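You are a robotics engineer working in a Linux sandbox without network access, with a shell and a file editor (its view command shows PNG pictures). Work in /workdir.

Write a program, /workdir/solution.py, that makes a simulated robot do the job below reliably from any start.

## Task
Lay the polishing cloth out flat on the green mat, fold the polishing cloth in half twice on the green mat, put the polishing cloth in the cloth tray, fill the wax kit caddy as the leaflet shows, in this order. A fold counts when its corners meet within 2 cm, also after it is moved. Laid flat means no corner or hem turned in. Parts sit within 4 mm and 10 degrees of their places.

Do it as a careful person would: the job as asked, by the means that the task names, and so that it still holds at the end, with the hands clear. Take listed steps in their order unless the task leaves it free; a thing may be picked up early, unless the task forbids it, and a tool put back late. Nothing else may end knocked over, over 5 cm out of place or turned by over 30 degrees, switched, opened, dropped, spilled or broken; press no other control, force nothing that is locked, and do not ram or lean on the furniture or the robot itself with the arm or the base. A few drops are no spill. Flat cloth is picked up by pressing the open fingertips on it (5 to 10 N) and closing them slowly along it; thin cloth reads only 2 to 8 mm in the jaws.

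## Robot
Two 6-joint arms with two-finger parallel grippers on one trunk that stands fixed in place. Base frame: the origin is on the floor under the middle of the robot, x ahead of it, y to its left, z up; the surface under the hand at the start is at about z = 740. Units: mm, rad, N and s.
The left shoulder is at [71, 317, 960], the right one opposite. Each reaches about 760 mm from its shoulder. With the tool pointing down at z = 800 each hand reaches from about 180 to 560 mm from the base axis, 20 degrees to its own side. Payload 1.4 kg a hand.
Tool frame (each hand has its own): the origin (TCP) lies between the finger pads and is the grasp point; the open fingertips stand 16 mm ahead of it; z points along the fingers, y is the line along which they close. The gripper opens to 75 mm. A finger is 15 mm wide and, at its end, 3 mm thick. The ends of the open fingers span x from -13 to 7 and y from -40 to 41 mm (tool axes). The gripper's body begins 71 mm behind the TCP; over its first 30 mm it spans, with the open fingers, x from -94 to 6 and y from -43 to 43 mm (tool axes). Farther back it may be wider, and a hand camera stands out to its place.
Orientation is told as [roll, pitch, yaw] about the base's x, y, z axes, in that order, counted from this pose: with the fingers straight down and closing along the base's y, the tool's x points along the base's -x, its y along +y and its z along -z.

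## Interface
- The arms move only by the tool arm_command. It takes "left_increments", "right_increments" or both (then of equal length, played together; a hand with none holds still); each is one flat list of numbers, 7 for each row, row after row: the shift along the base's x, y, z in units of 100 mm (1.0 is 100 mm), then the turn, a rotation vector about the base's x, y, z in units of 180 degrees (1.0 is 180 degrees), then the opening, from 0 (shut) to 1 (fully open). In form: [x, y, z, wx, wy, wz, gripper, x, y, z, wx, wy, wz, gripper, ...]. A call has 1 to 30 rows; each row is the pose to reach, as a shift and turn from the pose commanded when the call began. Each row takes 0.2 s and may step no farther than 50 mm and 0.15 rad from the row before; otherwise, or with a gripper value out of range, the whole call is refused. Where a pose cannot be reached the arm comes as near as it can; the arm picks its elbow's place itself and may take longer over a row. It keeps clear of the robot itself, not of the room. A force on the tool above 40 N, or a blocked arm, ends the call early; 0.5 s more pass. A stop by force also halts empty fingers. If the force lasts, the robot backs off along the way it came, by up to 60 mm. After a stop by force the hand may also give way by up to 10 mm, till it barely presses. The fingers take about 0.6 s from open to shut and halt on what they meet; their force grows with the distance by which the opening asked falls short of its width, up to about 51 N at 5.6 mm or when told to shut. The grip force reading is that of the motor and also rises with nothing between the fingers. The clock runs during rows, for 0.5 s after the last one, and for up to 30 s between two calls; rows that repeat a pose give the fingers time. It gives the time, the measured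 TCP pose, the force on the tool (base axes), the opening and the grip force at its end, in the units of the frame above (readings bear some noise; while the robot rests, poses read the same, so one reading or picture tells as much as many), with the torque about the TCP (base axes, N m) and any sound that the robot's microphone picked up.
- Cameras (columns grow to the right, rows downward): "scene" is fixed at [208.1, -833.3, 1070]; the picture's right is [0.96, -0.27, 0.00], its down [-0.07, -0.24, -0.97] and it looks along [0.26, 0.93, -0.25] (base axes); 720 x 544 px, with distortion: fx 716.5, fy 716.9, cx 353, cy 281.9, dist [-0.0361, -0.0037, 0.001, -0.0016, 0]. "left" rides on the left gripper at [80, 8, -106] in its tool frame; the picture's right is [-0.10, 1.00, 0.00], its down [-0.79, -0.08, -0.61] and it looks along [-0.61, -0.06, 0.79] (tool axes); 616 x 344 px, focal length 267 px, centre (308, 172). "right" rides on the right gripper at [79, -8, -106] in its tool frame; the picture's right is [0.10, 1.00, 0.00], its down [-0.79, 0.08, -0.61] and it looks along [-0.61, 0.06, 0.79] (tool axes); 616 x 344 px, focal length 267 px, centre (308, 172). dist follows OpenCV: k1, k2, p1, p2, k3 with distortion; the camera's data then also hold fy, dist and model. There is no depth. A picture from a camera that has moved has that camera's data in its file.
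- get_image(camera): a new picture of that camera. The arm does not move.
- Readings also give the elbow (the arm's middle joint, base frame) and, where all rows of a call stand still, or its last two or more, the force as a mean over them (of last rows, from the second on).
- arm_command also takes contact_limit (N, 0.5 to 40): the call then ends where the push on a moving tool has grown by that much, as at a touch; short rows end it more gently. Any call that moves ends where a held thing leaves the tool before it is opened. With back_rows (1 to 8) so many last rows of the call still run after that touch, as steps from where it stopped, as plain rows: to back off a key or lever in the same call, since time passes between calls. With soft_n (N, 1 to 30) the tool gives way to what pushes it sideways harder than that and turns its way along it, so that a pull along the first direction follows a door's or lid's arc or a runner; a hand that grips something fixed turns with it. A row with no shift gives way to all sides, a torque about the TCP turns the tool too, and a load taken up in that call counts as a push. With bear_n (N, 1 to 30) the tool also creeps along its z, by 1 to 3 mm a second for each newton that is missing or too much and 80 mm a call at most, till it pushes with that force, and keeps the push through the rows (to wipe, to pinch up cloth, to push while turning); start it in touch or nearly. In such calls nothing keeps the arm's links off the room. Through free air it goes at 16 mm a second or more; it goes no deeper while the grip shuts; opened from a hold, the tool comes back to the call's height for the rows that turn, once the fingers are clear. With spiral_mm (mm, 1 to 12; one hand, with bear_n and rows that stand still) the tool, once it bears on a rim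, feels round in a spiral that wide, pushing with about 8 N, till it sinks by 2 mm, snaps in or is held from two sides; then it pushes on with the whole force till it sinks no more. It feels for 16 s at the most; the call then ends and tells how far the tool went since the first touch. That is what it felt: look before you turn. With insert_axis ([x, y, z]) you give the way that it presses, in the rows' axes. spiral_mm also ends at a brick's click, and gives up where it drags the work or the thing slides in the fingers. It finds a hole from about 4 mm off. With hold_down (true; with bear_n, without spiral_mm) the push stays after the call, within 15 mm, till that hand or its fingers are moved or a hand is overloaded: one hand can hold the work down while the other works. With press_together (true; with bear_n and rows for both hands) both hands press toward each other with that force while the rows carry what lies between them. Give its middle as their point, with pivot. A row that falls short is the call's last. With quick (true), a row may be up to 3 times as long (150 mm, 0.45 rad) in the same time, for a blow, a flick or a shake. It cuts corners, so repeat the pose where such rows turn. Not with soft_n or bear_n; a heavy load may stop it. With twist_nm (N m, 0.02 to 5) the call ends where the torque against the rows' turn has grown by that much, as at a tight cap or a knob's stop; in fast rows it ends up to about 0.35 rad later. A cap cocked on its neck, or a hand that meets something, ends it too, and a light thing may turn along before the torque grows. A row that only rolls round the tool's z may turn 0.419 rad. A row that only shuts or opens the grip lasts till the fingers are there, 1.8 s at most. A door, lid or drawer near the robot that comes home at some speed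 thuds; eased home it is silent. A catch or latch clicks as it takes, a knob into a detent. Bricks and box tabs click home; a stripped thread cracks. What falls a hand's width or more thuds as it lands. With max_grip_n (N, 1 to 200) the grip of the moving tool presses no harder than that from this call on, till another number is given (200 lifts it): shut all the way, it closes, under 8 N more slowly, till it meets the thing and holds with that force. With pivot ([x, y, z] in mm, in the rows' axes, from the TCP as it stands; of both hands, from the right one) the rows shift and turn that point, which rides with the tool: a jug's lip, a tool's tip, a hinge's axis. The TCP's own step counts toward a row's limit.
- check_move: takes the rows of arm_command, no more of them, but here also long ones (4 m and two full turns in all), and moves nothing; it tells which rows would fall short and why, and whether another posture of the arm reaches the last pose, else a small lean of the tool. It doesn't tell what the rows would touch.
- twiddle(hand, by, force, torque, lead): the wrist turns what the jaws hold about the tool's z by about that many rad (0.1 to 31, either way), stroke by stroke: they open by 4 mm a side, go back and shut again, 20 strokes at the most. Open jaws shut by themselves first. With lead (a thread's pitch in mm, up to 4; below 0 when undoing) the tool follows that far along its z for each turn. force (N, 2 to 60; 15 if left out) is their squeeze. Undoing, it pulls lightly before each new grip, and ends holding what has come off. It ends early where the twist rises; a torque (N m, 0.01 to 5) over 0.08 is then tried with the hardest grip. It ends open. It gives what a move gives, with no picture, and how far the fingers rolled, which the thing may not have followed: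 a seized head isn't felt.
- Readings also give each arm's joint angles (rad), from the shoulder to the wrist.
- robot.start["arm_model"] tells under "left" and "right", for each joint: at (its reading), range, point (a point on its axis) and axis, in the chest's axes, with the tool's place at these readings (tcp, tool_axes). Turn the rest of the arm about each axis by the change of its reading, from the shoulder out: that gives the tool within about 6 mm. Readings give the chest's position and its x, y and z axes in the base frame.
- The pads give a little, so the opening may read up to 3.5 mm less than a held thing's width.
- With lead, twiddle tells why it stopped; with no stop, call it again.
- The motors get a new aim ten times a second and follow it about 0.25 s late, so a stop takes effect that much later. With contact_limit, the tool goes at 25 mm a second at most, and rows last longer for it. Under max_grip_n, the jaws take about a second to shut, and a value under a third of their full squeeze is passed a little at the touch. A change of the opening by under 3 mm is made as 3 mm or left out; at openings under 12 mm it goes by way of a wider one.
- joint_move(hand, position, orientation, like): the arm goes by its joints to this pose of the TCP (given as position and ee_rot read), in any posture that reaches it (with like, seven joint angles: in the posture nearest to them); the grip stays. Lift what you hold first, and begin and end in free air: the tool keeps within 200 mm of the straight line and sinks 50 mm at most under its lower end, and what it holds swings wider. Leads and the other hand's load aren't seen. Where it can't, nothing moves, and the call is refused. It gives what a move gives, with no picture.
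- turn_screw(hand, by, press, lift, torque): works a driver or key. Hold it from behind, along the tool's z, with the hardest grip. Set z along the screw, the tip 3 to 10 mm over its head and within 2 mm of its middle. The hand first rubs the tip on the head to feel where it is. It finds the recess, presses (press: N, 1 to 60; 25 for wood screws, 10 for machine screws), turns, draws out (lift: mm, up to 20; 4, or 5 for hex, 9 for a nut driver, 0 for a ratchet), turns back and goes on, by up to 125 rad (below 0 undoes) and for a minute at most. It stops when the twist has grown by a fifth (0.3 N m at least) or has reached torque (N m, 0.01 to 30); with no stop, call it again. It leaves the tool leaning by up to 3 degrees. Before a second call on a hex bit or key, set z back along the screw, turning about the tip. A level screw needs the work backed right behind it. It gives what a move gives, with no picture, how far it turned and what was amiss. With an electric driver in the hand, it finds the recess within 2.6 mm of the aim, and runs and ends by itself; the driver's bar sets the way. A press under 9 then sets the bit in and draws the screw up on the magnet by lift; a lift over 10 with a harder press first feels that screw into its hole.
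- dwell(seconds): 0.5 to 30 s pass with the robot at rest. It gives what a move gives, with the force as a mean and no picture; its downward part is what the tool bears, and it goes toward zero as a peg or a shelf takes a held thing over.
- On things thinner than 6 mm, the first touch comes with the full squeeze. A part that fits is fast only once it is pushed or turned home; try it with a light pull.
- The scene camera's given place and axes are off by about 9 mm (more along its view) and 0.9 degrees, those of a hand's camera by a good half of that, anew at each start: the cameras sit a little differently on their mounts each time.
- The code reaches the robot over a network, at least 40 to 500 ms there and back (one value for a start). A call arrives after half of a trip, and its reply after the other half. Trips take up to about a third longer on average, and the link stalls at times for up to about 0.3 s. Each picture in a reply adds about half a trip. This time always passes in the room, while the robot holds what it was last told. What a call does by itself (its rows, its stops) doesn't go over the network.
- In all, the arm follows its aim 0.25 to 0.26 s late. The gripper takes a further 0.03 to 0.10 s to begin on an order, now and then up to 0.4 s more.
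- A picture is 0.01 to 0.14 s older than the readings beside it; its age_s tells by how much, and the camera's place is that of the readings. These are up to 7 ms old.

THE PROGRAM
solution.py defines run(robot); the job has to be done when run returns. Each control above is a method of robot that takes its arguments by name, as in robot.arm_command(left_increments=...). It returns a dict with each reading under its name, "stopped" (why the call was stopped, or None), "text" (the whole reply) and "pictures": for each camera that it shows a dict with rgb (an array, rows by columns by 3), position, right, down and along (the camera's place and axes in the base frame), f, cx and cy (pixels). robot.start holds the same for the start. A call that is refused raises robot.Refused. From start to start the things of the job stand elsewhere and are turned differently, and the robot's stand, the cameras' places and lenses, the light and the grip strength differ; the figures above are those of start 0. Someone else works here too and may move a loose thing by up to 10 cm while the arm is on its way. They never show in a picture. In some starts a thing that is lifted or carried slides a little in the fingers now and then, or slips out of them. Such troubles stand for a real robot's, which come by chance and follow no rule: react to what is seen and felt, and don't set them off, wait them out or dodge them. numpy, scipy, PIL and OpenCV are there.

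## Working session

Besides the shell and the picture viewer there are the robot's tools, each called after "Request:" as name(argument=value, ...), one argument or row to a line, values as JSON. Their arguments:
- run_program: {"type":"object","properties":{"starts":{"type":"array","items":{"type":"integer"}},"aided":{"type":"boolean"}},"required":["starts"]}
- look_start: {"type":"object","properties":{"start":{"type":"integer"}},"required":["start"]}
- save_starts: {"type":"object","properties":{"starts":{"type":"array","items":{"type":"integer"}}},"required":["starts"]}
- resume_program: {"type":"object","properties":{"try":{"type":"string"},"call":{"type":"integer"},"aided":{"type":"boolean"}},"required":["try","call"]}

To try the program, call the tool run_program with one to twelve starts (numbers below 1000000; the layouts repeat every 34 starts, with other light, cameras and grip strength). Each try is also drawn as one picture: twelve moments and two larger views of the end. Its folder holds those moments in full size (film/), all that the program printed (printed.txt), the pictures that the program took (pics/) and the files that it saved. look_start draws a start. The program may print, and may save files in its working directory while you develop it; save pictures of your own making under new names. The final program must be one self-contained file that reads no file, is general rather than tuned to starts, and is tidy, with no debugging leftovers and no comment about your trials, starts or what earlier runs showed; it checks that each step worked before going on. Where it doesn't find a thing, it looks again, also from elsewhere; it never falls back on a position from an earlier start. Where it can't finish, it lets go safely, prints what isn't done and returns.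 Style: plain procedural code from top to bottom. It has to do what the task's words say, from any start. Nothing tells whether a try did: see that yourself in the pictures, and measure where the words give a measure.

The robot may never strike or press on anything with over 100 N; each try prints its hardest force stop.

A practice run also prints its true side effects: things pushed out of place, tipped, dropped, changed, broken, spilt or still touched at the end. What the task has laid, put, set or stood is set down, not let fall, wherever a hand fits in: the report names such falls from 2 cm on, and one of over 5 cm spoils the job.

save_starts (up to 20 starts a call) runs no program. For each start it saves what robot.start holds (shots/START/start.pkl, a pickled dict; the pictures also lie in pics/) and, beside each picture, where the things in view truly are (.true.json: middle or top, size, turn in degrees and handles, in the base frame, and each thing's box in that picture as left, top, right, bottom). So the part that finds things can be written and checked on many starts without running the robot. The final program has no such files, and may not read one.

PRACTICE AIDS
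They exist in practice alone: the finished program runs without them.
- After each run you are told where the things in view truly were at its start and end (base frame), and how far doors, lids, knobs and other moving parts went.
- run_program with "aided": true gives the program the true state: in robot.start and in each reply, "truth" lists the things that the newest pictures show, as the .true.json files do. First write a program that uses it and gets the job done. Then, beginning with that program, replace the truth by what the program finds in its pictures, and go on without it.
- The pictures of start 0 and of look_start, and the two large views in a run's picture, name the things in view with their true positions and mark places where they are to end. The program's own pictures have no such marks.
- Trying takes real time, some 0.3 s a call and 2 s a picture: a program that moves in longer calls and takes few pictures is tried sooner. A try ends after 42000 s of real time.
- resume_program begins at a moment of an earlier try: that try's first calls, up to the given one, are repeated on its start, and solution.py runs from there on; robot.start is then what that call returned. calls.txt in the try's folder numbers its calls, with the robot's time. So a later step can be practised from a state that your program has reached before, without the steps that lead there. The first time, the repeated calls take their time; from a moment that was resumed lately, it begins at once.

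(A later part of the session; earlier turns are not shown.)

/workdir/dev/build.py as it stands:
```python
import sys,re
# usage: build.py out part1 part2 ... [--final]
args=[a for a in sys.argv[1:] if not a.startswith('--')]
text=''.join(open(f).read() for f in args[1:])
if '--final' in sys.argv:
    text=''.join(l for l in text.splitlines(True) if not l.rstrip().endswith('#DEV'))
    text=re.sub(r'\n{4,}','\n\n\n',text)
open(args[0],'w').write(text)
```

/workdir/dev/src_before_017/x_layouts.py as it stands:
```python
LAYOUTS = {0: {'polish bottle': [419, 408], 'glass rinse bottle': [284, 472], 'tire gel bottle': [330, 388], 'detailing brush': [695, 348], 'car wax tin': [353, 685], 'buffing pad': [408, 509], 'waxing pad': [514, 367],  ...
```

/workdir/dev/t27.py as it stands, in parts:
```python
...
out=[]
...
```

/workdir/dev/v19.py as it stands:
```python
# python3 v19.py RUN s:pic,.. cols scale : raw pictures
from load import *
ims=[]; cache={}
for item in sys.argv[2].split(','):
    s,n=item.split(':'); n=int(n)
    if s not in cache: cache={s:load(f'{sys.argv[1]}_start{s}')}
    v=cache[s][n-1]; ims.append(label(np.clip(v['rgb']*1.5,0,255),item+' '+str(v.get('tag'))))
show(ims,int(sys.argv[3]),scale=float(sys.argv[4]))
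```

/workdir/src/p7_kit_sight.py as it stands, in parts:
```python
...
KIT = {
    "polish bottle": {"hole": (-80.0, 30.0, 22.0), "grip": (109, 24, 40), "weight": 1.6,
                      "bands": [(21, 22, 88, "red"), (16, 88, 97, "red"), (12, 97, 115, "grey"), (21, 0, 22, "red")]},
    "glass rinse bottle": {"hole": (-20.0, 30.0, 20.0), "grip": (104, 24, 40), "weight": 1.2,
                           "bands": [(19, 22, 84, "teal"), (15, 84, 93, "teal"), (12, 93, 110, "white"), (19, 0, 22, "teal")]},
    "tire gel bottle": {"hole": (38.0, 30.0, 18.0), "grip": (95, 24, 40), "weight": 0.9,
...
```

```bash
cd /workdir; awk '/STOWED/{f=1} f' runs/038_start165/log.txt | grep -E "brush|BALANCE|STANDS|GIVEUP|GiveUp" | grep -v -E "HELD|SINK" | cut -c1-170 | head -70
```

```text
 898.3  5605    part detailing brush [(0.67, [228.0, 205.0], 744, 1.0), (0.65, [228.0, 205.0], 744, 1.0), (0.64, [228.0, 205.0], 744, 1.0)]
 980.5  5772 GRIP detailing brush cost 5.8 ('tilt', 56, 'clear', 53)
 983.4  5777 SEEN detailing brush match 0.88 shift [ 6.5 -0.5  0. ]
 989.5  5789 GRIPPED detailing brush width 22.9 force 39.4 off [ 0.3 -0.1  1.2]
 991.4  5795 TAKEN detailing brush True
1012.6  5847 LOW detailing brush [-1.3 -2.5] 747.1969527931776
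1012.6  5847 BALANCE off [-1.2  0.9] z 862.1369060580002 turn [-0.5  0.1  0.1]
1016.8  5855 BALANCE then [0.9 0.5] z 862.5446778353027 turn [ 0.2 -0.2  0.2]
1030.7  5878 SEATED detailing brush match 0.93 off [-0.2  0.7  0.5]
1185.0  6175 STANDS match -0.15 [-4.3 10.3 -0.2]
1185.0  6176    leaning brush match 0.71 lean 27.5 [15.1 17.3]
1185.0  6176 GRIP detailing brush cost 3.0 ('tilt', 41, 'clear', 55)
1190.0  6184 SEEN detailing brush match 0.89 shift [1.9 1.2 1.5]
1196.0  6195 GRIPPED detailing brush width 23.4 force 34.3 off [-0.1  1.5 -0. ]
1197.6  6200 TAKEN detailing brush True
1216.5  6248 LOW detailing brush [3.8 0.4] 748.3760508203926
1216.5  6248 BALANCE off [ 3.5 -0.6] z 863.3848065517124 turn [-0.5 -0.8  0. ]
1220.7  6262 BALANCE then [ 1.2 -0.6] z 863.3294177873165 turn [ 0.2 -0.3  0.1]
1237.5  6310    leaning brush match 0.80 lean 3.5 [0.9 0. ]
1237.5  6311    part detailing brush [(0.8, [165.0, 541.0], 744, 1.0), (0.79, [165.0, 541.0], 744, 1.0), (0.75, [163.0, 540.0], 748, 1.0)]
1237.5  6311 GRIP detailing brush cost 2.9 ('tilt', 42, 'clear', 18)
1242.6  6321 SEEN detailing brush match 0.89 shift [1.5 1.1 0. ]
1249.6  6334 GRIPPED detailing brush width 22.6 force 38.1 off [ 2.9 -0.8  1.2]
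1251.0  6338 TAKEN detailing brush True
1268.1  6389 LOW detailing brush [-2.2  1.4] 744.6060953671874
1268.1  6389 BALANCE off [-1.3 -0.2] z 859.6259209915465 turn [0.3 0.5 0.3]
1271.4  6398 BALANCE then [ 0.8 -0.5] z 858.7520821434003 turn [ 0.  -0.3  0.1]
1288.3  6434    leaning brush match 0.83 lean 4.4 [2.4 1.7]
1288.3  6435    part detailing brush [(0.73, [163.0, 544.0], 744, 1.0), (0.71, [165.0, 544.0], 744, 1.0), (0.66, [161.0, 543.0], 748, 1.0)]
1288.3  6435 GRIP detailing brush cost 2.9 ('tilt', 42, 'clear', 16)
1293.5  6444 SEEN detailing brush match 0.89 shift [ 4.7 -0.6  0. ]
1300.8  6455 GRIPPED detailing brush width 22.9 force 39.3 off [-0.9 -1.6  0.3]
1302.2  6459 TAKEN detailing brush True
1319.5  6499 LOW detailing brush [-1.9 -0. ] 745.9161098082685
1319.5  6499 BALANCE off [-1.2  0.3] z 860.9050260320482 turn [0.3 0.5 0. ]
1323.7  6508 BALANCE then [-0.2 -2. ] z 861.6476834710769 turn [-0.2 -0.5  0.1]
1340.4  6541    leaning brush match 0.78 lean 2.1 [-1.5 -1.6]
1340.4  6542    part detailing brush [(0.79, [164.0, 539.0], 744, 1.0), (0.78, [161.0, 539.0], 748, 1.0), (0.78, [162.0, 539.0], 744, 1.0)]
1340.4  6542 GRIP detailing brush cost 2.9 ('tilt', 42, 'clear', 17)
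1345.9  6551 SEEN detailing brush match 0.90 shift [4.6 2.3 0. ]
1352.2  6562 GRIPPED detailing brush width 22.1 force 39.5 off [-0.5 -0.   0.8]
1353.6  6566 TAKEN detailing brush True
1379.5  6636 LOW detailing brush [-3.2 -2. ] 744.3068512827463
1379.5  6636 BALANCE off [ 4.1 -2.4] z 859.1304365146798 turn [-0.3  0.5  0.2]
1383.5  6650 BALANCE then [ 1.  -0.4] z 859.7585205429999 turn [ 0.4 -0.3  0. ]
1400.1  6684    leaning brush match 0.83 lean 4.2 [-1.6  0.2]
1400.1  6685    part detailing brush [(0.77, [160.0, 540.0], 744, 1.0), (0.74, [162.0, 540.0], 744, 1.0), (0.74, [159.0, 540.0], 748, 1.0)]
1400.1  6685 GRIP detailing brush cost 2.9 ('tilt', 42, 'clear', 15)
1405.4  6693 SEEN detailing brush match 0.89 shift [5.  1.2 0. ]
1412.8  6706 GRIPPED detailing brush width 21.8 force 34.6 off [ 0.9 -0.3  1.4]
1414.2  6711 TAKEN detailing brush True
1431.3  6760 LOW detailing brush [1.6 0.5] 745.7931434056565
1431.3  6760 BALANCE off [-3.4 -4.7] z 860.7014729317672 turn [-0.2 -0.2 -0.5]
1435.6  6773 BALANCE then [ 1.3 -2.1] z 865.6496395060383 turn [-0.2 -0.6 -0.1]
1452.0  6812    leaning brush match 0.79 lean 8.9 [2.8 4.3]
1452.0  6813    part detailing brush [(0.85, [166.0, 546.0], 744, 1.0), (0.79, [165.0, 546.0], 744, 1.0), (0.79, [163.0, 545.0], 748, 1.0)]
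1452.0  6813 GRIP detailing brush cost 2.9 ('tilt', 42, 'clear', 19)
1457.6  6823 SEEN detailing brush match 0.90 shift [1.2 0.7 0. ]
1463.5  6835 GRIPPED detailing brush width 22.4 force 34.7 off [-0.7  0.4 -0.3]
1464.9  6840 TAKEN detailing brush True
1481.9  6892 LOW detailing brush [ 0.8 -0.6] 744.3219564450447
1481.9  6892 BALANCE off [-0.9 -1.6] z 859.325120735678 turn [ 0.4  0.1 -0.3]
1486.0  6905 BALANCE then [-0.2 -0.6] z 859.4734209621081 turn [ 0.  -0.5 -0. ]
1503.0  6940    leaning brush match 0.83 lean 5.4 [-1.1 -1. ]
1503.0  6941    part detailing brush [(0.83, [162.0, 540.0], 744, 1.0), (0.82, [162.0, 540.0], 744, 1.0), (0.79, [159.0, 539.0], 748, 1.0)]
1503.0  6941 GRIP detailing brush cost 2.9 ('tilt', 42, 'clear', 16)
1508.3  6951 SEEN detailing brush match 0.89 shift [3.6 2.9 0. ]
1515.2  6963 GRIPPED detailing brush width 22.1 force 34.1 off [ 1.7 -0.5  1.3]
1516.6  6968 TAKEN detailing brush True
1534.4  7016 LOW detailing brush [-4.8  1.1] 746.9529023646347
```

```bash
cd /workdir; awk '$1>=1220.7 && $1<=1237.5' runs/038_start165/log.txt | cut -c1-190 | head -60; sed -n '/^def register_on_caddy/,/^def /p;/^def find_caddy/,/^def /p;/^def note_caddy/,/^def /p;/^def find_leaning_brush/,/^def /p' src/p7_kit_sight.py | awk '!s[$0]++ || /^ *$/'
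```

```text
1220.7  6262   settle [array([1. , 0.9, 0.4])]
1220.7  6262 BALANCE then [ 1.2 -0.6] z 863.3294177873165 turn [ 0.2 -0.3  0.1]
1220.7  6263   picture 187 left MB 289 ('BRUSH', [-2.8, 2.4], [748.0, 874.0], 'tilt', 2)
1223.4  6272   left 9 rows to [647.1 441.7 868.3] off [ 2.7 -0.1  4.1] F [-3.6, -1.1, -0.4] w 43.4  
1225.0  6278   left 5 rows to [646.2 440.9 921.8] off [-0.4 -0.1 -7.6] F [-0.8, 0.1, -3.0] w 43.4  
1225.0  6279   picture 188 left MB 289 ('BRUSH', [-2.0, 0.6], [748.0, 873.0], 'tilt', 0)
1227.8  6285   left 8 rows to [549.1 400.9 941.6] off [0.2 1.9 1.6] F [6.6, 0.6, 1.6] w 74.9  
1227.8  6286   picture 189 left MB 289 ('BRUSH', [-2.0, 0.6], [748.0, 873.0], 'tilt', 0)
1227.8  6287     caddy points 47 of 48 rms 0.25 surprise 1.2 shift [ 0.3  0.1 -0.6] turn [ 0.  -0.1  0.1]
1227.8  6287     caddy points 49 of 49 rms 0.22 surprise 1.2 shift [ 0.5  0.1 -0.6] turn [ 0.  -0.   0.1]
1227.8  6287     caddy share 0.82
1229.7  6290   left 4 rows to [601.5 517.  964.9] off [-0.   3.   4.4] F [5.7, 1.8, 2.4] w 74.9  
1229.7  6291   picture 190 left MB 289 ('BRUSH', [-2.0, 0.6], [748.0, 873.0], 'tilt', 0)
1229.7  6292    solid ['brown'] [220.6 468.2] yaw 153.5 match -0.15 area 1.67
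1235.2  6303   left 21 rows to [576.8 356.9 997.8] off [ 2.4  1.9 -2.4] F [-3.4, 0.8, -2.5] w 74.9  
1235.2  6304   picture 191 left MB 289 ('BRUSH', [-2.0, 0.6], [748.0, 873.0], 'tilt', 0)
1235.2  6304    solid ['brown'] [230.7 290.3] yaw 135.5 match nan area 0.00
1237.5  6309   left 7 rows to [ 489.5  437.  1058.5] off [ 1.8  2.3 -6.4] F [6.5, 5.4, 2.0] w 74.9  
1237.5  6310   picture 192 left MB 289 ('BRUSH', [-2.0, 0.6], [748.0, 873.0], 'tilt', 0)
1237.5  6310    leaning brush match 0.80 lean 3.5 [0.9 0. ]
1237.5  6311    part detailing brush [(0.8, [165.0, 541.0], 744, 1.0), (0.79, [165.0, 541.0], 744, 1.0), (0.75, [163.0, 540.0], 748, 1.0)]
1237.5  6311 MISSING []
1237.5  6311 GRIP detailing brush cost 2.9 ('tilt', 42, 'clear', 18)
def find_leaning_brush(views):
    """The brush's foot is so narrow that it can topple in its hole. Tells whether the pictures show it so."""
    fits = [fit_part(views, BRUSH, at_height(hole_of(BRUSH), HOLE_FLOOR + 8) - 8 * axis, axis, 1.5 * np.eye(3)[:2], free_turns(axis, 0.07), 500, 8)
            for axis in unit(UP + 0.47 * at_height(heading(np.arange(10) * np.pi / 5), 0))]
    foot, axis, match = max(fits, key=lambda fit: fit[2] - (fit[1][2] < np.cos(33 * DEG)))
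    log("   leaning brush", "match %.2f" % match, "lean %.1f" % (np.arccos(axis[2]) / DEG), to_local("caddy", foot + 62.5 * axis) - KIT[BRUSH]["hole"][:2])  #DEV
    if match > 0.45 and np.cos(33 * DEG) < axis[2] < np.cos(10 * DEG):
        note_part(BRUSH, foot, axis)
        return True
    return False


def find_part(views, name, fallen=False):
def register_on_caddy(view, least=0.43, reach=6):
    """Correct a picture's camera and the caddy's place by the caddy's edges. Tells whether they are where they were expected."""
    kept = state["estimate"].copy(), state["doubt"].copy(), view["place"], view["axes"]
    for reach, gates in ((reach, (reach, reach / 2)), (2.5, (2.5, 1.2))):
        points, pixels, normals, _ = caddy_edges(view, reach)
        local = at_height(to_local("caddy", points), points[:, 2])
        state["estimate"], state["doubt"], view["place"], view["axes"] = kept[0].copy(), kept[1].copy(), *kept[2:]
        points = at_height(from_local("caddy", local[:, :2]), local[:, 2])
        if not register(view, "caddy", lambda moved: np.sum((project(moved, points) - pixels) * normals, 1), (8, *gates)):
            break
    else:
        log("    caddy share %.2f" % caddy_edges(view, 1)[3])  #DEV
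        if caddy_edges(view, 1)[3] > least:
            note_caddy()
            return True
    state["estimate"], state["doubt"], view["place"], view["axes"] = kept


def hole_of(name):
def note_caddy():
    state["fixtures"]["caddy"] = (at_height(errors_of("caddy"), (TABLE_Z + CADDY_TOP) / 2), turn(2, errors_of("caddy")[2]),
                                  np.r_[CADDY_HALF, (CADDY_TOP - TABLE_Z) / 2])
    for name in state["seated"]:
        note_part(name, at_height(hole_of(name), HOLE_FLOOR))


def find_caddy(views):
    """Search the pictures for the caddy; its holes tell which way round it stands."""
    pose = find_solid(views, ["brown"], box_corners(CADDY_HALF, CADDY_TOP), colour_peaks(views, "brown", CADDY_TOP, 66, 6), np.arange(0, 180, 15) * DEG)
    if pose is None:
        return False
    tried, kept, known = [], (state["estimate"].copy(), state["doubt"].copy()), "caddy" in state["fixtures"]
    for view, yaw in itertools.product(views, (0, np.pi)):
        place_target("caddy", pose + (0, 0, yaw), (5, 5, 2 * DEG))
        note_caddy()
        tried.append((len(caddy_edges(view, 3)[0]), yaw, view))
    for _, yaw, view in sorted(tried, key=lambda trial: -trial[0])[:4]:
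        if register_on_caddy(view, 0.6):
    if known:
        state["estimate"], state["doubt"] = kept


def survey_kit(names, caddy, middle, half, fallen=False):
```

```bash
cd /workdir/dev; python3 v19.py 038 165:188,165:189,165:190,165:191,165:192 3 0.9 >/dev/null 2>&1; cd ..;  awk '$1>=1030 && $1<=1185' runs/038_start165/log.txt | grep -E "picture" | awk '{print $1,$4,$8,$9,$10,$11,$12,$13,$14}' | uniq -f2 | head -20; for s in 136 142 147 162 169 137 148 152 154 139; do echo $s $(grep -E "STANDS|leaning brush" runs/038_start$s/log.txt | cut -c13-60 | tr '\n' '|' | cut -c1-200); done
```

```text
1030.7 151 ('BRUSH', [0.6, -0.4], [748.0, 873.0], 'tilt', 0)
1064.1 157 ('BRUSH', [1.0, -1.3], [748.0, 873.0], 'tilt', 0)
1172.1 176 ('BRUSH', [0.1, -1.7], [748.0, 873.0], 'tilt', 0)
1180.9 178 ('BRUSH', [17.1, 16.8], [744.0, 868.0], 'tilt', 29)
136
142
147 STANDS match 0.88 [-0.1 -2.6 -4.2]|
162 STANDS match 0.85 [-0.5 0.5 2.3]|
169 STANDS match 0.83 [-1.5 0.1 1.1]|
137 STANDS match 0.87 [ 1.7 -2.2 1.6]|
148 STANDS match 0.86 [1.1 0. 1.4]|
152 STANDS match 0.90 [-1.8 0.4 2.5]|
154 STANDS match 0.84 [-2.9 -0. 2.4]|
139 STANDS match 0.13 [-17.3 15. -2.6]| leaning brush match 0.87 lean 28.8 [17.2 16.|
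```

View /workdir/view/m.png

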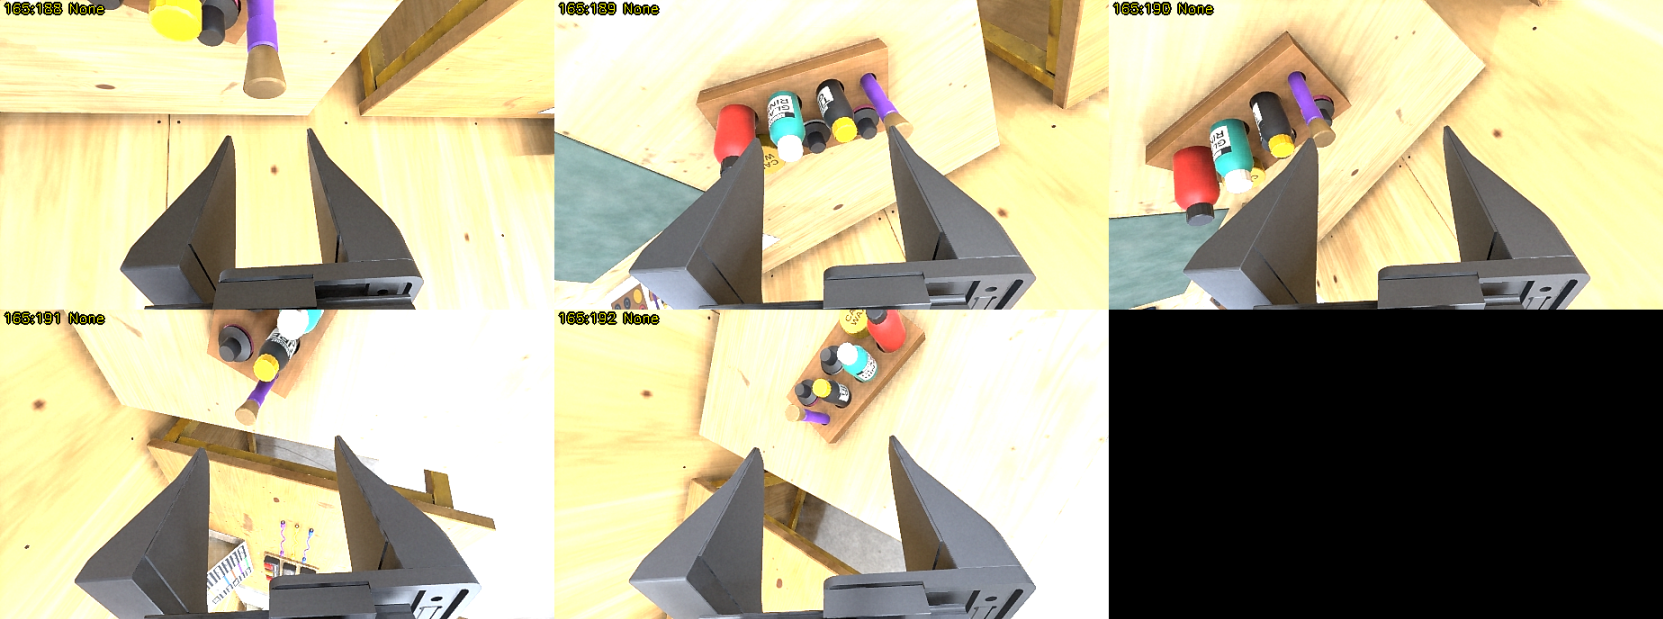

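```bash
cd /workdir; awk '/STOWED/{f=1} f' runs/038_start136/log.txt | grep -E "waxing pad|GIVEUP|GiveUp|File" | grep -v -E "    part " | cut -c1-170 | tail -42; echo;  awk '/STOWED/{f=1} f' runs/038_start142/log.txt | grep -E "waxing pad|GIVEUP|GiveUp" | cut -c1-170 | head -14
```

```text
 927.4  4684 GRIP waxing pad cost 103.4 ('tilt', 56, 'clear', 21)
 931.7  4692 SEEN waxing pad match 0.91 shift [8.9 2.5 0. ]
 931.7  4693 GRIP waxing pad cost 103.4 ('tilt', 56, 'clear', 21)
 934.3  4698 SEEN waxing pad match 0.91 shift [-1.6  2.1  0. ]
 941.2  4709 GRIPPED waxing pad width 16.8 force 16.4 off [-0.8  1.3  0.6]
 942.5  4713 HELD waxing pad match 0.92 foot shift [ 0.2 -1.  -6.6] along 3.4 turn [ 0.   1.4 -0. ]
 942.5  4713 HELD waxing pad match 0.88 foot shift [ 2.9  0.1 -5.1] along 0.4 turn [-0.6  8.8  0.9]
 942.5  4713 TAKEN waxing pad True
 942.5  4716 HELD waxing pad match 0.91 foot shift [-2.1 -1.7 -1.6] along 2.6 turn [ 0.7 -6.5 -1.4]
  File "solution.py", line 3041, in run
  File "solution.py", line 2882, in fill_caddy
  File "solution.py", line 2866, in put_in
  File "solution.py", line 2781, in stand_aside
    raise GiveUp("the %s could not be set down" % name)
<run_path>.GiveUp: the waxing pad could not be set down

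 957.3  5389    part waxing pad [(0.83, [-163.0, 361.0], 740, 1.0), (-0.77, [340.0, 260.0], 740, 1.0)]
1210.6  5915 GRIP waxing pad cost inf None
1210.6  5915 GRIP waxing pad cost 112.0 ('tilt', -28, 'clear', -6)
1215.5  5922 SEEN waxing pad match 0.14 shift [ 3.1 -1.1  0. ]
1215.5  5922 TAKEN waxing pad False
1215.5  5922 FAILED waxing pad None 42.9
1226.3  5938    part waxing pad [(0.0, [115.0, 465.0], 740, 1.0), (-0.05, [28.0, 444.0], 786, 0.44), (-0.05, [97.0, 386.0], 789, -0.04)]
1233.6  5948    part waxing pad [(0.0, [88.0, 426.0], 740, 1.0), (-0.05, [42.0, 444.0], 768, 0.82), (-0.53, [23.0, 434.0], 804, 0.05)]
1233.6  5948    part waxing pad [(-0.05, [265.0, 572.0], 778, 0.59), (-0.05, [253.0, 496.0], 775, 0.66), (-0.05, [13.0, 474.0], 786, 0.43)]
1238.8  5956    part waxing pad [(0.0, [83.0, 431.0], 740, 1.0), (-0.05, [9.0, 449.0], 799, 0.17), (-0.05, [17.0, 422.0], 800, 0.14)]
1246.5  5967    part waxing pad [(0.0, [128.0, 297.0], 740, 1.0), (-0.05, [30.0, 441.0], 783, 0.49), (-0.32, [38.0, 403.0], 789, 0.37)]
1246.5  5967    part waxing pad [(0.0, [77.0, 230.0], 740, 1.0), (0.0, [111.0, 445.0], 740, 1.0), (0.0, [68.0, 313.0], 740, 1.0)]
1253.3  5978    part waxing pad [(0.0, [136.0, 290.0], 740, 1.0), (-0.05, [-10.0, 475.0], 815, -0.18), (-0.05, [13.0, 426.0], 811, -0.08)]
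1258.9  5987    part waxing pad [(-0.05, [4.0, 492.0], 780, 0.56), (-0.05, [35.0, 433.0], 780, 0.56), (-0.32, [65.0, 389.0], 791, 0.32)]
```

```bash
cd /workdir; sed -n '1,98p' src/p2_motion.py
```

```text
# ---------------------------------------------------------------- clearance

def hand_points(opening):
    """Points on the fingers, the gripper's body and the camera's stick, in the tool frame."""
    points = []
    for z, back, thick in FINGER_PROFILE:
        for x, side in itertools.product(np.linspace(6, back, 2 + int(6 - back) // 22), (-1, 1)):
            points += [(x, side * opening / 2, z), (x, side * (opening / 2 + thick * (1 - (6 - x) / 170)), z)]
    points += itertools.product((-94, -69, -44, -19, 6), (-47, -24, 0, 24, 47), (-71, -98))
    points += [(x, 0, -112) for x in (20, 40, 60)]
    points += itertools.product((70, 100), (-19, 0, 19), (-96, -126))
    return np.array(points, float)


def arm_balls(hand, q):
    """Centres and radii of balls that cover the wrist, the motor that stands out ahead of it, and the two long links."""
    places, hinges, _, axes = chain(hand, q + errors_of(hand)[OFFSET])
    shoulder, elbow, knuckle, wrist = (places[..., k, :] for k in (1, 2, 3, 4))
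    centres = [wrist + axes[..., 2] * 40, wrist, wrist + hinges[..., 4, :] * 62, (wrist + knuckle) / 2, knuckle]
    centres += [elbow + (knuckle - elbow) * k / 4 for k in range(4)] + [(shoulder + elbow) / 2]
    return np.stack(centres, -2) + errors_of(hand)[SHIFT], np.array([36, 52, 42, 52, 42, 45, 40, 40, 40, 45.0])


def box_distance(points, box):
    centre, axes, half = box
    beyond = np.abs((points - centre) @ axes) - half
    return length(np.maximum(beyond, 0)) + np.minimum(beyond.max(-1), 0)


def post_distance(out, up):
    """Distance from a cylinder for points that lie so far beyond its side and beyond its end."""
    return np.hypot(np.maximum(out, 0), np.maximum(up, 0)) + np.minimum(np.maximum(out, up), 0)


def wall_distance(points, box):
    """Distance from points to the thin wall of a box that is open at the top."""
    centre, axes, half = box
    return post_distance(np.abs(box_distance(points, (centre, axes, (half - 2) * (1, 1, 99)))) - 2, points[..., 2] - centre[2] - half[2])


def part_distance(points, name, foot, axis):
    height = (points - foot) @ axis
    out = length(points - foot - height[..., None] * axis)
    return np.min([post_distance(out - radius, np.maximum(height - high, -height)) for radius, _, high, _ in KIT[name]["bands"]], 0)


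def trunk_distance(points):
    """Distance from points, as the robot reads them, to the zone round its trunk that it will not enter."""
    chest = box_distance(points, (np.array([-20.0, 0, 875]), np.eye(3), np.array([150.0, 400, 45])))
    waist = box_distance(points, (np.array([0.0, 0, 760]), np.eye(3), np.array([155.0, 405, 95]))) - 13
    shoulders = post_distance(np.hypot(points[..., 0] - 60, np.abs(points[..., 1]) - 300) - 62, points[..., 2] - 995)
    return np.min([chest, waist, shoulders, length(points[..., :2] - (-40, 0)) - 60], 0)


def room_distance(points, ignore=()):
    """Distance from points to the nearest thing that stands on the table."""
    nearest = np.full(points.shape[:-1], 999.0)
    for name, box in state["fixtures"].items():
        if name not in ignore:
            nearest = np.minimum(nearest, wall_distance(points, box) if name == "tray" else box_distance(points, box))
    for name, part in state["parts"].items():
        if name not in ignore:
            wary = state["margin"] + 4 * (name == BRUSH and name in state["seated"])
            nearest = np.minimum(nearest, part_distance(points, name, part["foot"], part["axis"]) - wary)
    return nearest


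def clearance(hand, q, opening, ignore=(), other=None):
    """Least gap between an arm at q and the room, the trunk or the other arm; the fingertips may touch the table."""
    model = hand_points(opening)
    points, read = (position[..., None, :] + model @ np.swapaxes(axes, -1, -2) for position, axes in (true_pose(hand, q), chain(hand, q)[2:]))
    centres, radii = arm_balls(hand, q)
    gap = np.min([room_distance(points, ignore).min(-1), trunk_distance(read).min(-1), points[..., model[:, 2] < -30, 2].min(-1) - TABLE_Z,
                  (np.minimum(room_distance(centres, ignore), trunk_distance(centres)) - radii)[..., :-1].min(-1)], 0)
    if "arm" not in ignore:
        other = state["goal"][OTHER[hand]] if other is None else other
        gap = np.minimum(gap, arms_gap(hand, q, other))
    return np.nan_to_num(gap, nan=-99.0)


def padded_balls(hand, q):
    """Centres and radii of balls that cover an arm and its hand, with the margin that the robot keeps by itself."""
    pairs = np.array([[0, 12, -2, 22], [-15, 18, -30, 30], [-48, 20, -56, 34], [-10, 20, -58, 32], [-72, 22, -85, 38], [-22, 22, -85, 38]], float)
    hand_balls = np.vstack([pairs, pairs * (1, -1, 1, 1), [[45, 0, -112, 23], [86, 0, -112, 36]]])
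    centres, radii = arm_balls(hand, q)
    position, axes = true_pose(hand, q)
    return (np.concatenate([centres, position[..., None, :] + hand_balls[:, :3] @ np.swapaxes(axes, -1, -2)], -2),
            np.r_[radii + (12, 12, 15, 12, 22, 24, 22, 22, 22, 18), hand_balls[:, 3]])


def arms_gap(hand, q, other):
    """Least gap between this arm at q and the other one at its angles."""
    (mine, my_radii), (theirs, their_radii) = padded_balls(hand, q), padded_balls(OTHER[hand], other)
    squares = np.sum(mine ** 2, -1)[..., :, None] + np.sum(theirs ** 2, -1)[..., None, :] - 2 * mine @ np.swapaxes(theirs, -1, -2)
    return (np.sqrt(np.abs(squares)) - my_radii[:, None] - their_radii).min((-1, -2))


# ---------------------------------------------------------------- motion
```

```bash
cd /workdir/dev; cat t27.py; cat fake.py | head -70; cat mk.sh
```

```text
# planner dry run for the caddy in all layouts
from fake import *
import sys
out=[]
S.log=lambda *w: out.append(w)
for lay in [int(a) for a in sys.argv[1:]]:
    load('006_start3'); fake_world.__globals__['true_room']=lambda:None
    fake_world(lay); state['seated']=[]; true_room(); L=LAYOUTS[lay]
    state['fixtures'].pop('leaflet')
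    place_target('caddy',(*L['wax kit caddy'],L['caddy yaw']*DEG),(1,1,.01)); note_caddy()
    line=[]; t=time.time()
    for name in KIT:
        out.clear(); g=best_grip(name)
        if g is None: line.append(name[:3]+' NONE %d'%length(state['parts'][name]['foot'][:2]-(60,300)))
        else:
            pos,axes=g; p=state['parts'][name]; foot,axis=(p['foot']-pos)@axes,UP@axes
            a=travel('left',motor_angles('left',pos-HOVER*axes[:,2],axes),46); slide('left',pos,axes); slide('left',pos+LIFT*UP,axes,grip=0)
            c,ax,low=best_seat(name,foot,axis); os.environ['W']=str(KIT[name]['grip'][1])
            b=travel('left',motor_angles('left',at_height(hole_of(name),802)-ax@foot,ax),0.,(name,),30,held_points(name,foot,axis))
            q=motor_angles('left',at_height(hole_of(name),low)-ax@foot,ax); gap=clearance('left',q,loose_opening(name),(name,))
            lean=best_lean(name,ax,foot,axis,[]); lean2=best_lean(name,ax,foot,axis,[lean]); o0=out[0]; ok=sink_part(name,ax,foot,lean,low); zz=foot_place(foot)[2]
            if name=='waxing pad': slide('left',goal_pose('left')[0]+50*UP); stand_aside(name,foot,axis)
            else: release_part(name,at_height(hole_of(name),802)-ax@foot,ax)
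            line.append(f"{name[:3]} {out[0][2][5:]} t{out[0][3][1]} g{out[0][3][3]}/{gap:.0f}"+f' L{length(lean)/DEG:.0f},{length(lean2)/DEG:.0f} z{zz:.0f}'+(f' DROP{low-748:.0f}' if low>748 else '')+('' if a else ' NOROUTE1')+('' if b else ' NOROUTE2'))
        state['seated'].append(name); note_caddy()
    print(lay,' | '.join(line),'%.0fs'%(time.time()-t),flush=True)
# a kinematic stand-in for the robot: checks rows and lets plans be tried without the simulator
from load import *
class Refused(Exception): pass
class Fake:
    Refused=Refused
    def __init__(s,start):
        s.start=start; s.t=0; s.pose={h:chain(h,state['aim'][h])[2:] for h in HANDS}; s.w={h:75. for h in HANDS}; s.calls=0
    def reading(s):
        r={'stopped':None,'text':'','time_s':s.t}
        for h in HANDS:
            q=solve_chain(h,*s.pose[h]); sg=1 if h=='left' else -1
            assert not np.isnan(q).any()
            q=q-FRICTION_LAG*state['sense'][h]-yielding(h,state['goal'][h],state['push'][h])
            r[h+'_joint angles']=[-sg*q[0],q[1],0,q[2],q[3],sg*q[4]+np.pi/2,sg*q[5]]; r[h+'_grip_width']=max(s.w[h],float(os.environ.get('W',5))); r[h+'_force']=[0,0,0]
        return r
    def arm_command(s,**k):
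        for h in HANDS:
            if h+'_increments' in k:
                rows=np.reshape(k[h+'_increments'],(-1,7)); assert len(rows)<=30
                p0,R0=s.pose[h]; p,R=p0,R0
                for r in rows:
                    p2=p0+r[:3]*100; R2=spun(r[3:6]*np.pi)@R0
                    if length(p2-p)>50 or length(turn_between(R,R2))>0.15: raise Refused('step')
                    p,R=p2,R2
                s.pose[h]=(p,R); s.w[h]=rows[-1,6]*75; n=len(rows)
        s.t+=0.2*n+0.8; s.calls+=1
        return s.reading()
    def dwell(s,seconds): return s.reading()
    def get_image(s,camera): return {'pictures':{},'truth':[]}
def fake_world(lay,base='006_start3'):
    V=load(base)
    start=pickle.load(open(f'/workdir/shots/{lay}/start.pkl','rb'))
    start['truth']=[{'name':k,'centre':v} for k,v in LAYOUTS[lay].items() if k!='caddy yaw']
    state['holding']={}; state['load']={}; state['hints']={}; state['pictures']=[]; state['push']={h:np.zeros(3) for h in HANDS}; state['layout']=lay; state['margin']=float(os.environ.get('MARGIN',8))
    errors_of('mat')[:]=[*(np.array(LAYOUTS[lay]['cloth tray'])+(0,355)),0]
    for h,sg in (('left',1),('right',-1)):
        state['goal'][h]=state['aim'][h]=np.array([sg*0.75,-0.15,1.65,1.35,0,0]); state['sense'][h]=np.zeros(6)
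    state['robot']=Fake(start); state['reading']=state['robot'].reading(); state['parts']={}; state['fixtures']={}
    true_room(); state['floor']=870
    def look(hand):
        v={"hand":hand,"rgb":V[0]['rgb'],"q":read_angles(hand),"sense":read_sense(hand),"opening":jaw_width(hand),"other":read_angles(OTHER[hand]),"f":V[0]['f'],"centre":V[0]['centre'],'number':0}
        place_view(v); state['pictures'].append(v); return v
    S.look=look; S.register_on_mat=lambda *a:True
#!/bin/bash
cd /workdir; python3 dev/build.py solution.py src/p*.py src/x_layouts.py src/x_dev.py "$@"; python3 -m py_compile solution.py
```

```bash
cd /workdir/dev; (MARGIN=0 timeout 500 python3 t27.py $(seq 0 2 33) > /tmp/a.txt 2>&1 &  MARGIN=0 timeout 500 python3 t27.py $(seq 1 2 33) > /tmp/b.txt 2>&1; wait); cat /tmp/a.txt /tmp/b.txt | sort -n | python3 -c "
import sys,re
for l in sys.stdin:
    lay=l.split()[0]
    parts=l[len(lay):].split('|'); out=[]
    for p in parts:
        m=p.split()
        try: c=float(m[1])
        except: c=999
        if c>14 or 'NO' in p or 'DROP' in p: out.append(' '.join(m))
    print(lay,' | '.join(out))
"; python3 - <<'E'
from load import *
for lay in range(34):
    L=LAYOUTS[lay]
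    near=[(k[:4],[int(x) for x in v[:2]]) for k,v in L.items() if k in KIT and v[0]<240]
    print(lay,'caddy',[int(x) for x in L['wax kit caddy'][:2]],int(L['caddy yaw']),near)
E
```

```text
0 wax 103.6 t56 g21/-4 L11,11 z762 DROP15 10s
1 
2 
3 buf 10.6 t35 g28/6 L11,8 z756 DROP8 | wax 54.8 t42 g45/-1 L11,11 z762 DROP15 6s
4 
5 
6 
7 
8 wax 23.0 t28 g29/1 L11,11 z739 9s
9 
10 
11 car 22.8 t35 g25/2 L11,8 z762 DROP15 | wax 25.0 t28 g86/2 L11,8 z762 DROP15 6s
12 
13 
14 
15 
16 
17 
18 
19 
20 
21 
22 
23 
24 
25 
26 car 31.8 t56 g15/3 L11,11 z762 DROP15
27 
28 
29 buf 12.4 t35 g34/4 L11,8 z756 DROP8 | wax 56.2 t49 g39/-2 L11,11 z762 DROP15 9s
30 
31 
32 
33 
0 caddy [607, 544] 47 []
1 caddy [592, 177] -96 []
2 caddy [515, 562] -155 [('waxi', [205, 516])]
3 caddy [543, 599] 85 []
4 caddy [534, 318] 103 []
5 caddy [490, 491] -90 []
6 caddy [447, 417] 81 [('glas', [210, 431]), ('car ', [225, 275]), ('waxi', [177, 361])]
7 caddy [528, 525] -98 []
8 caddy [583, 339] 77 []
9 caddy [600, 385] 9 []
10 caddy [633, 466] -18 []
11 caddy [564, 542] 125 []
12 caddy [542, 205] -92 []
13 caddy [519, 603] 67 []
14 caddy [585, 318] -170 []
15 caddy [489, 512] -5 [('car ', [201, 406]), ('buff', [201, 564]), ('waxi', [222, 677])]
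16 caddy [436, 449] -92 [('tire', [204, 396]), ('waxi', [222, 547])]
17 caddy [545, 350] -94 []
18 caddy [542, 401] -18 []
19 caddy [583, 592] -121 []
20 caddy [591, 258] -88 []
21 caddy [580, 255] -90 []
22 caddy [523, 600] -84 []
23 caddy [460, 353] -80 [('tire', [236, 426])]
24 caddy [540, 629] -91 []
25 caddy [543, 510] -88 []
26 caddy [644, 324] 171 []
27 caddy [665, 468] -125 []
28 caddy [541, 253] -87 []
29 caddy [646, 349] 66 []
30 caddy [557, 251] -84 []
31 caddy [478, 347] -85 []
32 caddy [589, 288] -167 []
33 caddy [500, 266] -88 []
```

```bash
cd /workdir/dev; grep -E "^(6|0|15|2) " /tmp/a.txt /tmp/b.txt | cut -c12-420; python3 -c "
from load import *
print(LAYOUTS[6]); print(LAYOUTS[0])"; awk '$1>=1205 && $1<=1216' ../runs/038_start142/log.txt | cut -c1-200; grep -E "waxing pad" ../runs/037_start6/log.txt | grep -v "  part" | cut -c1-150| head; grep -h -E "GRIP waxing|SEEN waxing|TAKEN waxing|SEATED waxing" ../runs/03[1-6]_start{6,40,74}/log.txt | cut -c1-150 | head -20
```

```text
0 pol 0.4 t21 g69/77 L11,11 z741 | gla 1.6 t28 g21/27 L11,11 z739 | tir 3.1 t42 g19/14 L12,12 z736 | det 5.8 t56 g50/23 L20,20 z732 | car 7.2 t21 g83/4 L11,11 z741 | buf 3.6 t42 g56/14 L11,11 z737 | wax 103.6 t56 g21/-4 L11,11 z762 DROP15 10s
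2 pol 2.9 t42 g43/76 L11,11 z736 | gla 1.0 t28 g44/34 L11,11 z740 | tir 0.1 t14 g54/31 L12,12 z743 | det 0.4 t21 g78/34 L20,20 z743 | car 7.5 t42 g16/9 L11,11 z738 | buf 0.7 t21 g57/16 L11,11 z742 | wax 0.1 t7 g18/15 L11,11 z744 9s
6 pol 0.0 t7 g39/78 L11,11 z745 | gla 0.0 t7 g25/20 L11,11 z745 | tir 0.0 t7 g43/20 L12,12 z744 | det 0.4 t21 g78/22 L20,20 z743 | car 1.3 t0 g12/12 L11,11 z745 | buf 0.0 t7 g62/17 L11,11 z744 | wax 10.8 t-28 g6/13 L11,11 z742 7s
15 pol 0.0 t7 g81/78 L11,11 z744 | gla 0.1 t14 g42/24 L11,11 z743 | tir 0.4 t21 g32/21 L12,12 z741 | det 1.8 t35 g77/25 L20,20 z738 | car 1.9 t-7 g18/11 L11,11 z744 | buf 0.2 t14 g40/15 L11,11 z743 | wax 1.3 t28 g86/15 L11,11 z741 6s
{'polish bottle': [314, 347], 'glass rinse bottle': [210, 431], 'tire gel bottle': [319, 425], 'detailing brush': [576, 262], 'car wax tin': [225, 275], 'buffing pad': [320, 574], 'waxing pad': [177, 361], 'wax kit caddy': [447, 417], 'cloth tray': [340, -355], 'caddy yaw': 81.0}
{'polish bottle': [419, 408], 'glass rinse bottle': [284, 472], 'tire gel bottle': [330, 388], 'detailing brush': [695, 348], 'car wax tin': [353, 685], 'buffing pad': [408, 509], 'waxing pad': [514, 367], 'wax kit caddy': [607, 544], 'cloth tray': [440, -255], 'caddy yaw': 47.0}
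1208.5  5910   left 9 rows to [477.6 415.2 799.1] off [-0.3  0.8 -1. ] F [1.7, 0.9, 0.0] w 42.9  
1210.6  5913   left 6 rows to [478.8 415.5 854.6] off [-2.   0.6 -4.5] F [5.4, 2.6, -2.1] w 42.9  
1210.6  5914   picture 183 left MB 338 ('BRUSH', [-3.7, 0.6], [748.0, 873.0], 'tilt', 0)
1210.6  5914     caddy points 52 of 53 rms 0.22 surprise 0.4 shift [ 0.1 -0.1 -0.2] turn [ 0. -0. -0.]
1210.6  5914     caddy points 52 of 52 rms 0.19 surprise 0.3 shift [ 0.1 -0.1 -0.1] turn [ 0. -0.  0.]
1210.6  5914     caddy share 0.87
1210.6  5914 SEATED buffing pad match 0.87 off [-1.3  0.3 -1.3]
1210.6  5915 GRIP waxing pad cost inf None
1210.6  5915 GRIP waxing pad cost 112.0 ('tilt', -28, 'clear', -6)
1215.5  5921   left 11 rows to [212.7 360.5 849. ] off [-3.7 -1.2  0.9] F [-3.0, 1.0, 1.7] w 42.9  
1215.5  5922   picture 184 left MB 338 ('BRUSH', [-3.7, 0.6], [748.0, 873.0], 'tilt', 0)
1215.5  5922 SEEN waxing pad match 0.14 shift [ 3.1 -1.1  0. ]
1215.5  5922 TAKEN waxing pad False
1215.5  5922 FAILED waxing pad None 42.9
1163.4  5748 GRIP waxing pad cost inf None
1163.4  5749 GRIP waxing pad cost 100.5 ('tilt', -14, 'clear', -4)
1167.6  5761 SEEN waxing pad match 0.01 shift [-19.6  -1.1   0. ]
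1167.6  5761 TAKEN waxing pad False
1167.6  5761 FAILED waxing pad stopped in row 3 (right hand): the held thing left the tool; the commanded pose is now the measured one 42.5
1202.1  5857 GRIP waxing pad cost inf None
1202.1  5858 GRIP waxing pad cost 97.0 ('tilt', -14, 'clear', -4)
1209.7  5875 SEEN waxing pad match 0.01 shift [-19.8   1.8   0. ]
1209.7  5875 TAKEN waxing pad False
1209.7  5875 FAILED waxing pad None 44.5
 276.8   891 GRIP waxing pad cost inf None
 276.8   891 GRIP waxing pad cost 160.5 ('tilt', -35, 'clear', -9)
 281.4   905 SEEN waxing pad match 0.09 shift [6.5 0.4 0. ]
 281.4   905 TAKEN waxing pad False
 320.4  1020 GRIP waxing pad cost inf None
 320.4  1021 GRIP waxing pad cost 121.1 ('tilt', -35, 'clear', -6)
 327.1  1037 SEEN waxing pad match -0.03 shift [3.3 0.2 0. ]
 327.1  1037 TAKEN waxing pad False
 359.7  1131 GRIP waxing pad cost inf None
 359.7  1131 GRIP waxing pad cost 126.0 ('tilt', -35, 'clear', -6)
 367.9  1151 SEEN waxing pad match 0.01 shift [3.3 0.2 0. ]
 367.9  1151 TAKEN waxing pad False
 417.9  1289 GRIP waxing pad cost inf None
 417.9  1289 GRIP waxing pad cost 122.7 ('tilt', -35, 'clear', -6)
 424.8  1305 SEEN waxing pad match 0.01 shift [2.8 0.9 0. ]
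 424.8  1305 TAKEN waxing pad False
 468.6  1428 GRIP waxing pad cost inf None
 468.6  1428 GRIP waxing pad cost 121.5 ('tilt', -35, 'clear', -6)
 476.6  1447 SEEN waxing pad match 0.04 shift [3.2 0.4 0. ]
 476.6  1447 TAKEN waxing pad Falsegrep: ../runs/03[1-6]_start40/log.txt: No such file or directory
```

```bash
cd /workdir/dev; grep -n "picture" ../runs/038_start136/log.txt | tail -4 | cut -c1-50;  python3 v19.py 038 142:184,142:185,136:$(grep "picture" ../runs/038_start136/log.txt | tail -4 | head -1 | awk '{print $4}'),136:$(grep "picture" ../runs/038_start136/log.txt | tail -1 | awk '{print $4}') 2 1.1 >/dev/null 2>&1; awk '$1>=941' ../runs/038_start136/log.txt | cut -c1-200 | head -20
```

```text
1049: 931.7  4691   picture 178 left MB 297 ('BRUS
1053: 934.3  4698   picture 179 left MB 297 ('BRUS
1062: 942.5  4713   picture 180 left MB 297 ('BRUS
1066: 942.5  4715   picture 181 left MB 297 ('BRUS
 941.2  4709   left 6 rows to [523.7 367.5 790.8] off [ 0.6  1.4 -0. ] F [0.0, 0.1, 0.6] w 16.8  
 941.2  4709 GRIPPED waxing pad width 16.8 force 16.4 off [-0.8  1.3  0.6]
 942.5  4712   left 4 rows to [523.7 367.5 844.8] off [-0.6  0.6 -3. ] F [-1.4, -0.2, -2.2] w 16.5  
 942.5  4713   picture 180 left MB 297 ('BRUSH', [0.0, -1.2], [748.0, 873.0], 'tilt', 0)
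 942.5  4713 HELD waxing pad match 0.92 foot shift [ 0.2 -1.  -6.6] along 3.4 turn [ 0.   1.4 -0. ]
 942.5  4713 HELD waxing pad match 0.88 foot shift [ 2.9  0.1 -5.1] along 0.4 turn [-0.6  8.8  0.9]
 942.5  4713 TAKEN waxing pad True
 942.5  4715   picture 181 left MB 297 ('BRUSH', [0.0, -1.2], [748.0, 873.0], 'tilt', 0)
 942.5  4716 HELD waxing pad match 0.91 foot shift [-2.1 -1.7 -1.6] along 2.6 turn [ 0.7 -6.5 -1.4]
 942.5  4716 CRASH Traceback (most recent call last):
  File "solution.py", line 3041, in run
    fill_caddy()
    ~~~~~~~~~~^^
  File "solution.py", line 2882, in fill_caddy
    put_in(name)
    ~~~~~~^^^^^^
  File "solution.py", line 2866, in put_in
    stand_aside(name, *see_held(look("left"), name, *held))
    ~~~~~~~~~~~^^^^^^^^^^^^^^^^^^^^^^^^^^^^^^^^^^^^^^^^^^^^
  File "solution.py", line 2781, in stand_aside
```

View /workdir/view/m.png

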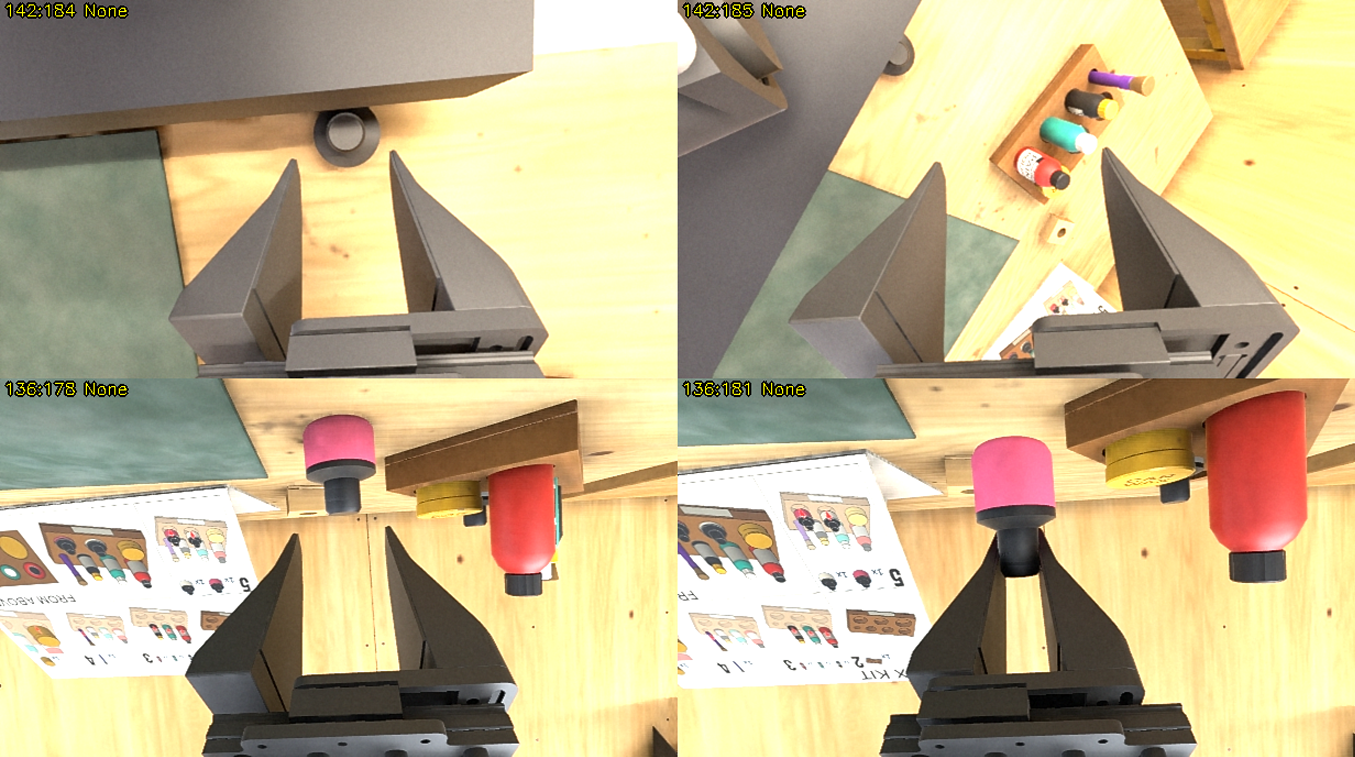

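```bash
cd /workdir; sed -n '/^def part_points/,/^def find_leaning/p' src/p7_kit_sight.py | head -120; grep -n "^def " src/p7_kit_sight.py | cut -c1-120 | head -14
```

```text
38:def colour_shares(view):
59:def best_fit(score, spread, rounds=9, count=60):
70:def colour_peaks(views, colour, z, radius, count):
84:def box_corners(half, top):
88:def find_solid(views, colours, corners, places, yaws):
115:def find_tray(views):
122:def find_leaflet(views):
134:def under_leaflet(point):
140:def bands_of(name):
146:def band_gaps(place, ways, name, feet, axes):
160:def behind_parts(view, ways, ignore=()):
169:def part_patch(view, name, foot, axis, margin, most):
190:def fit_part(views, name, foot, axis, shifts, turns=(), most=1500, pivot=None):
223:def note_part(name, foot, axis=UP):
```

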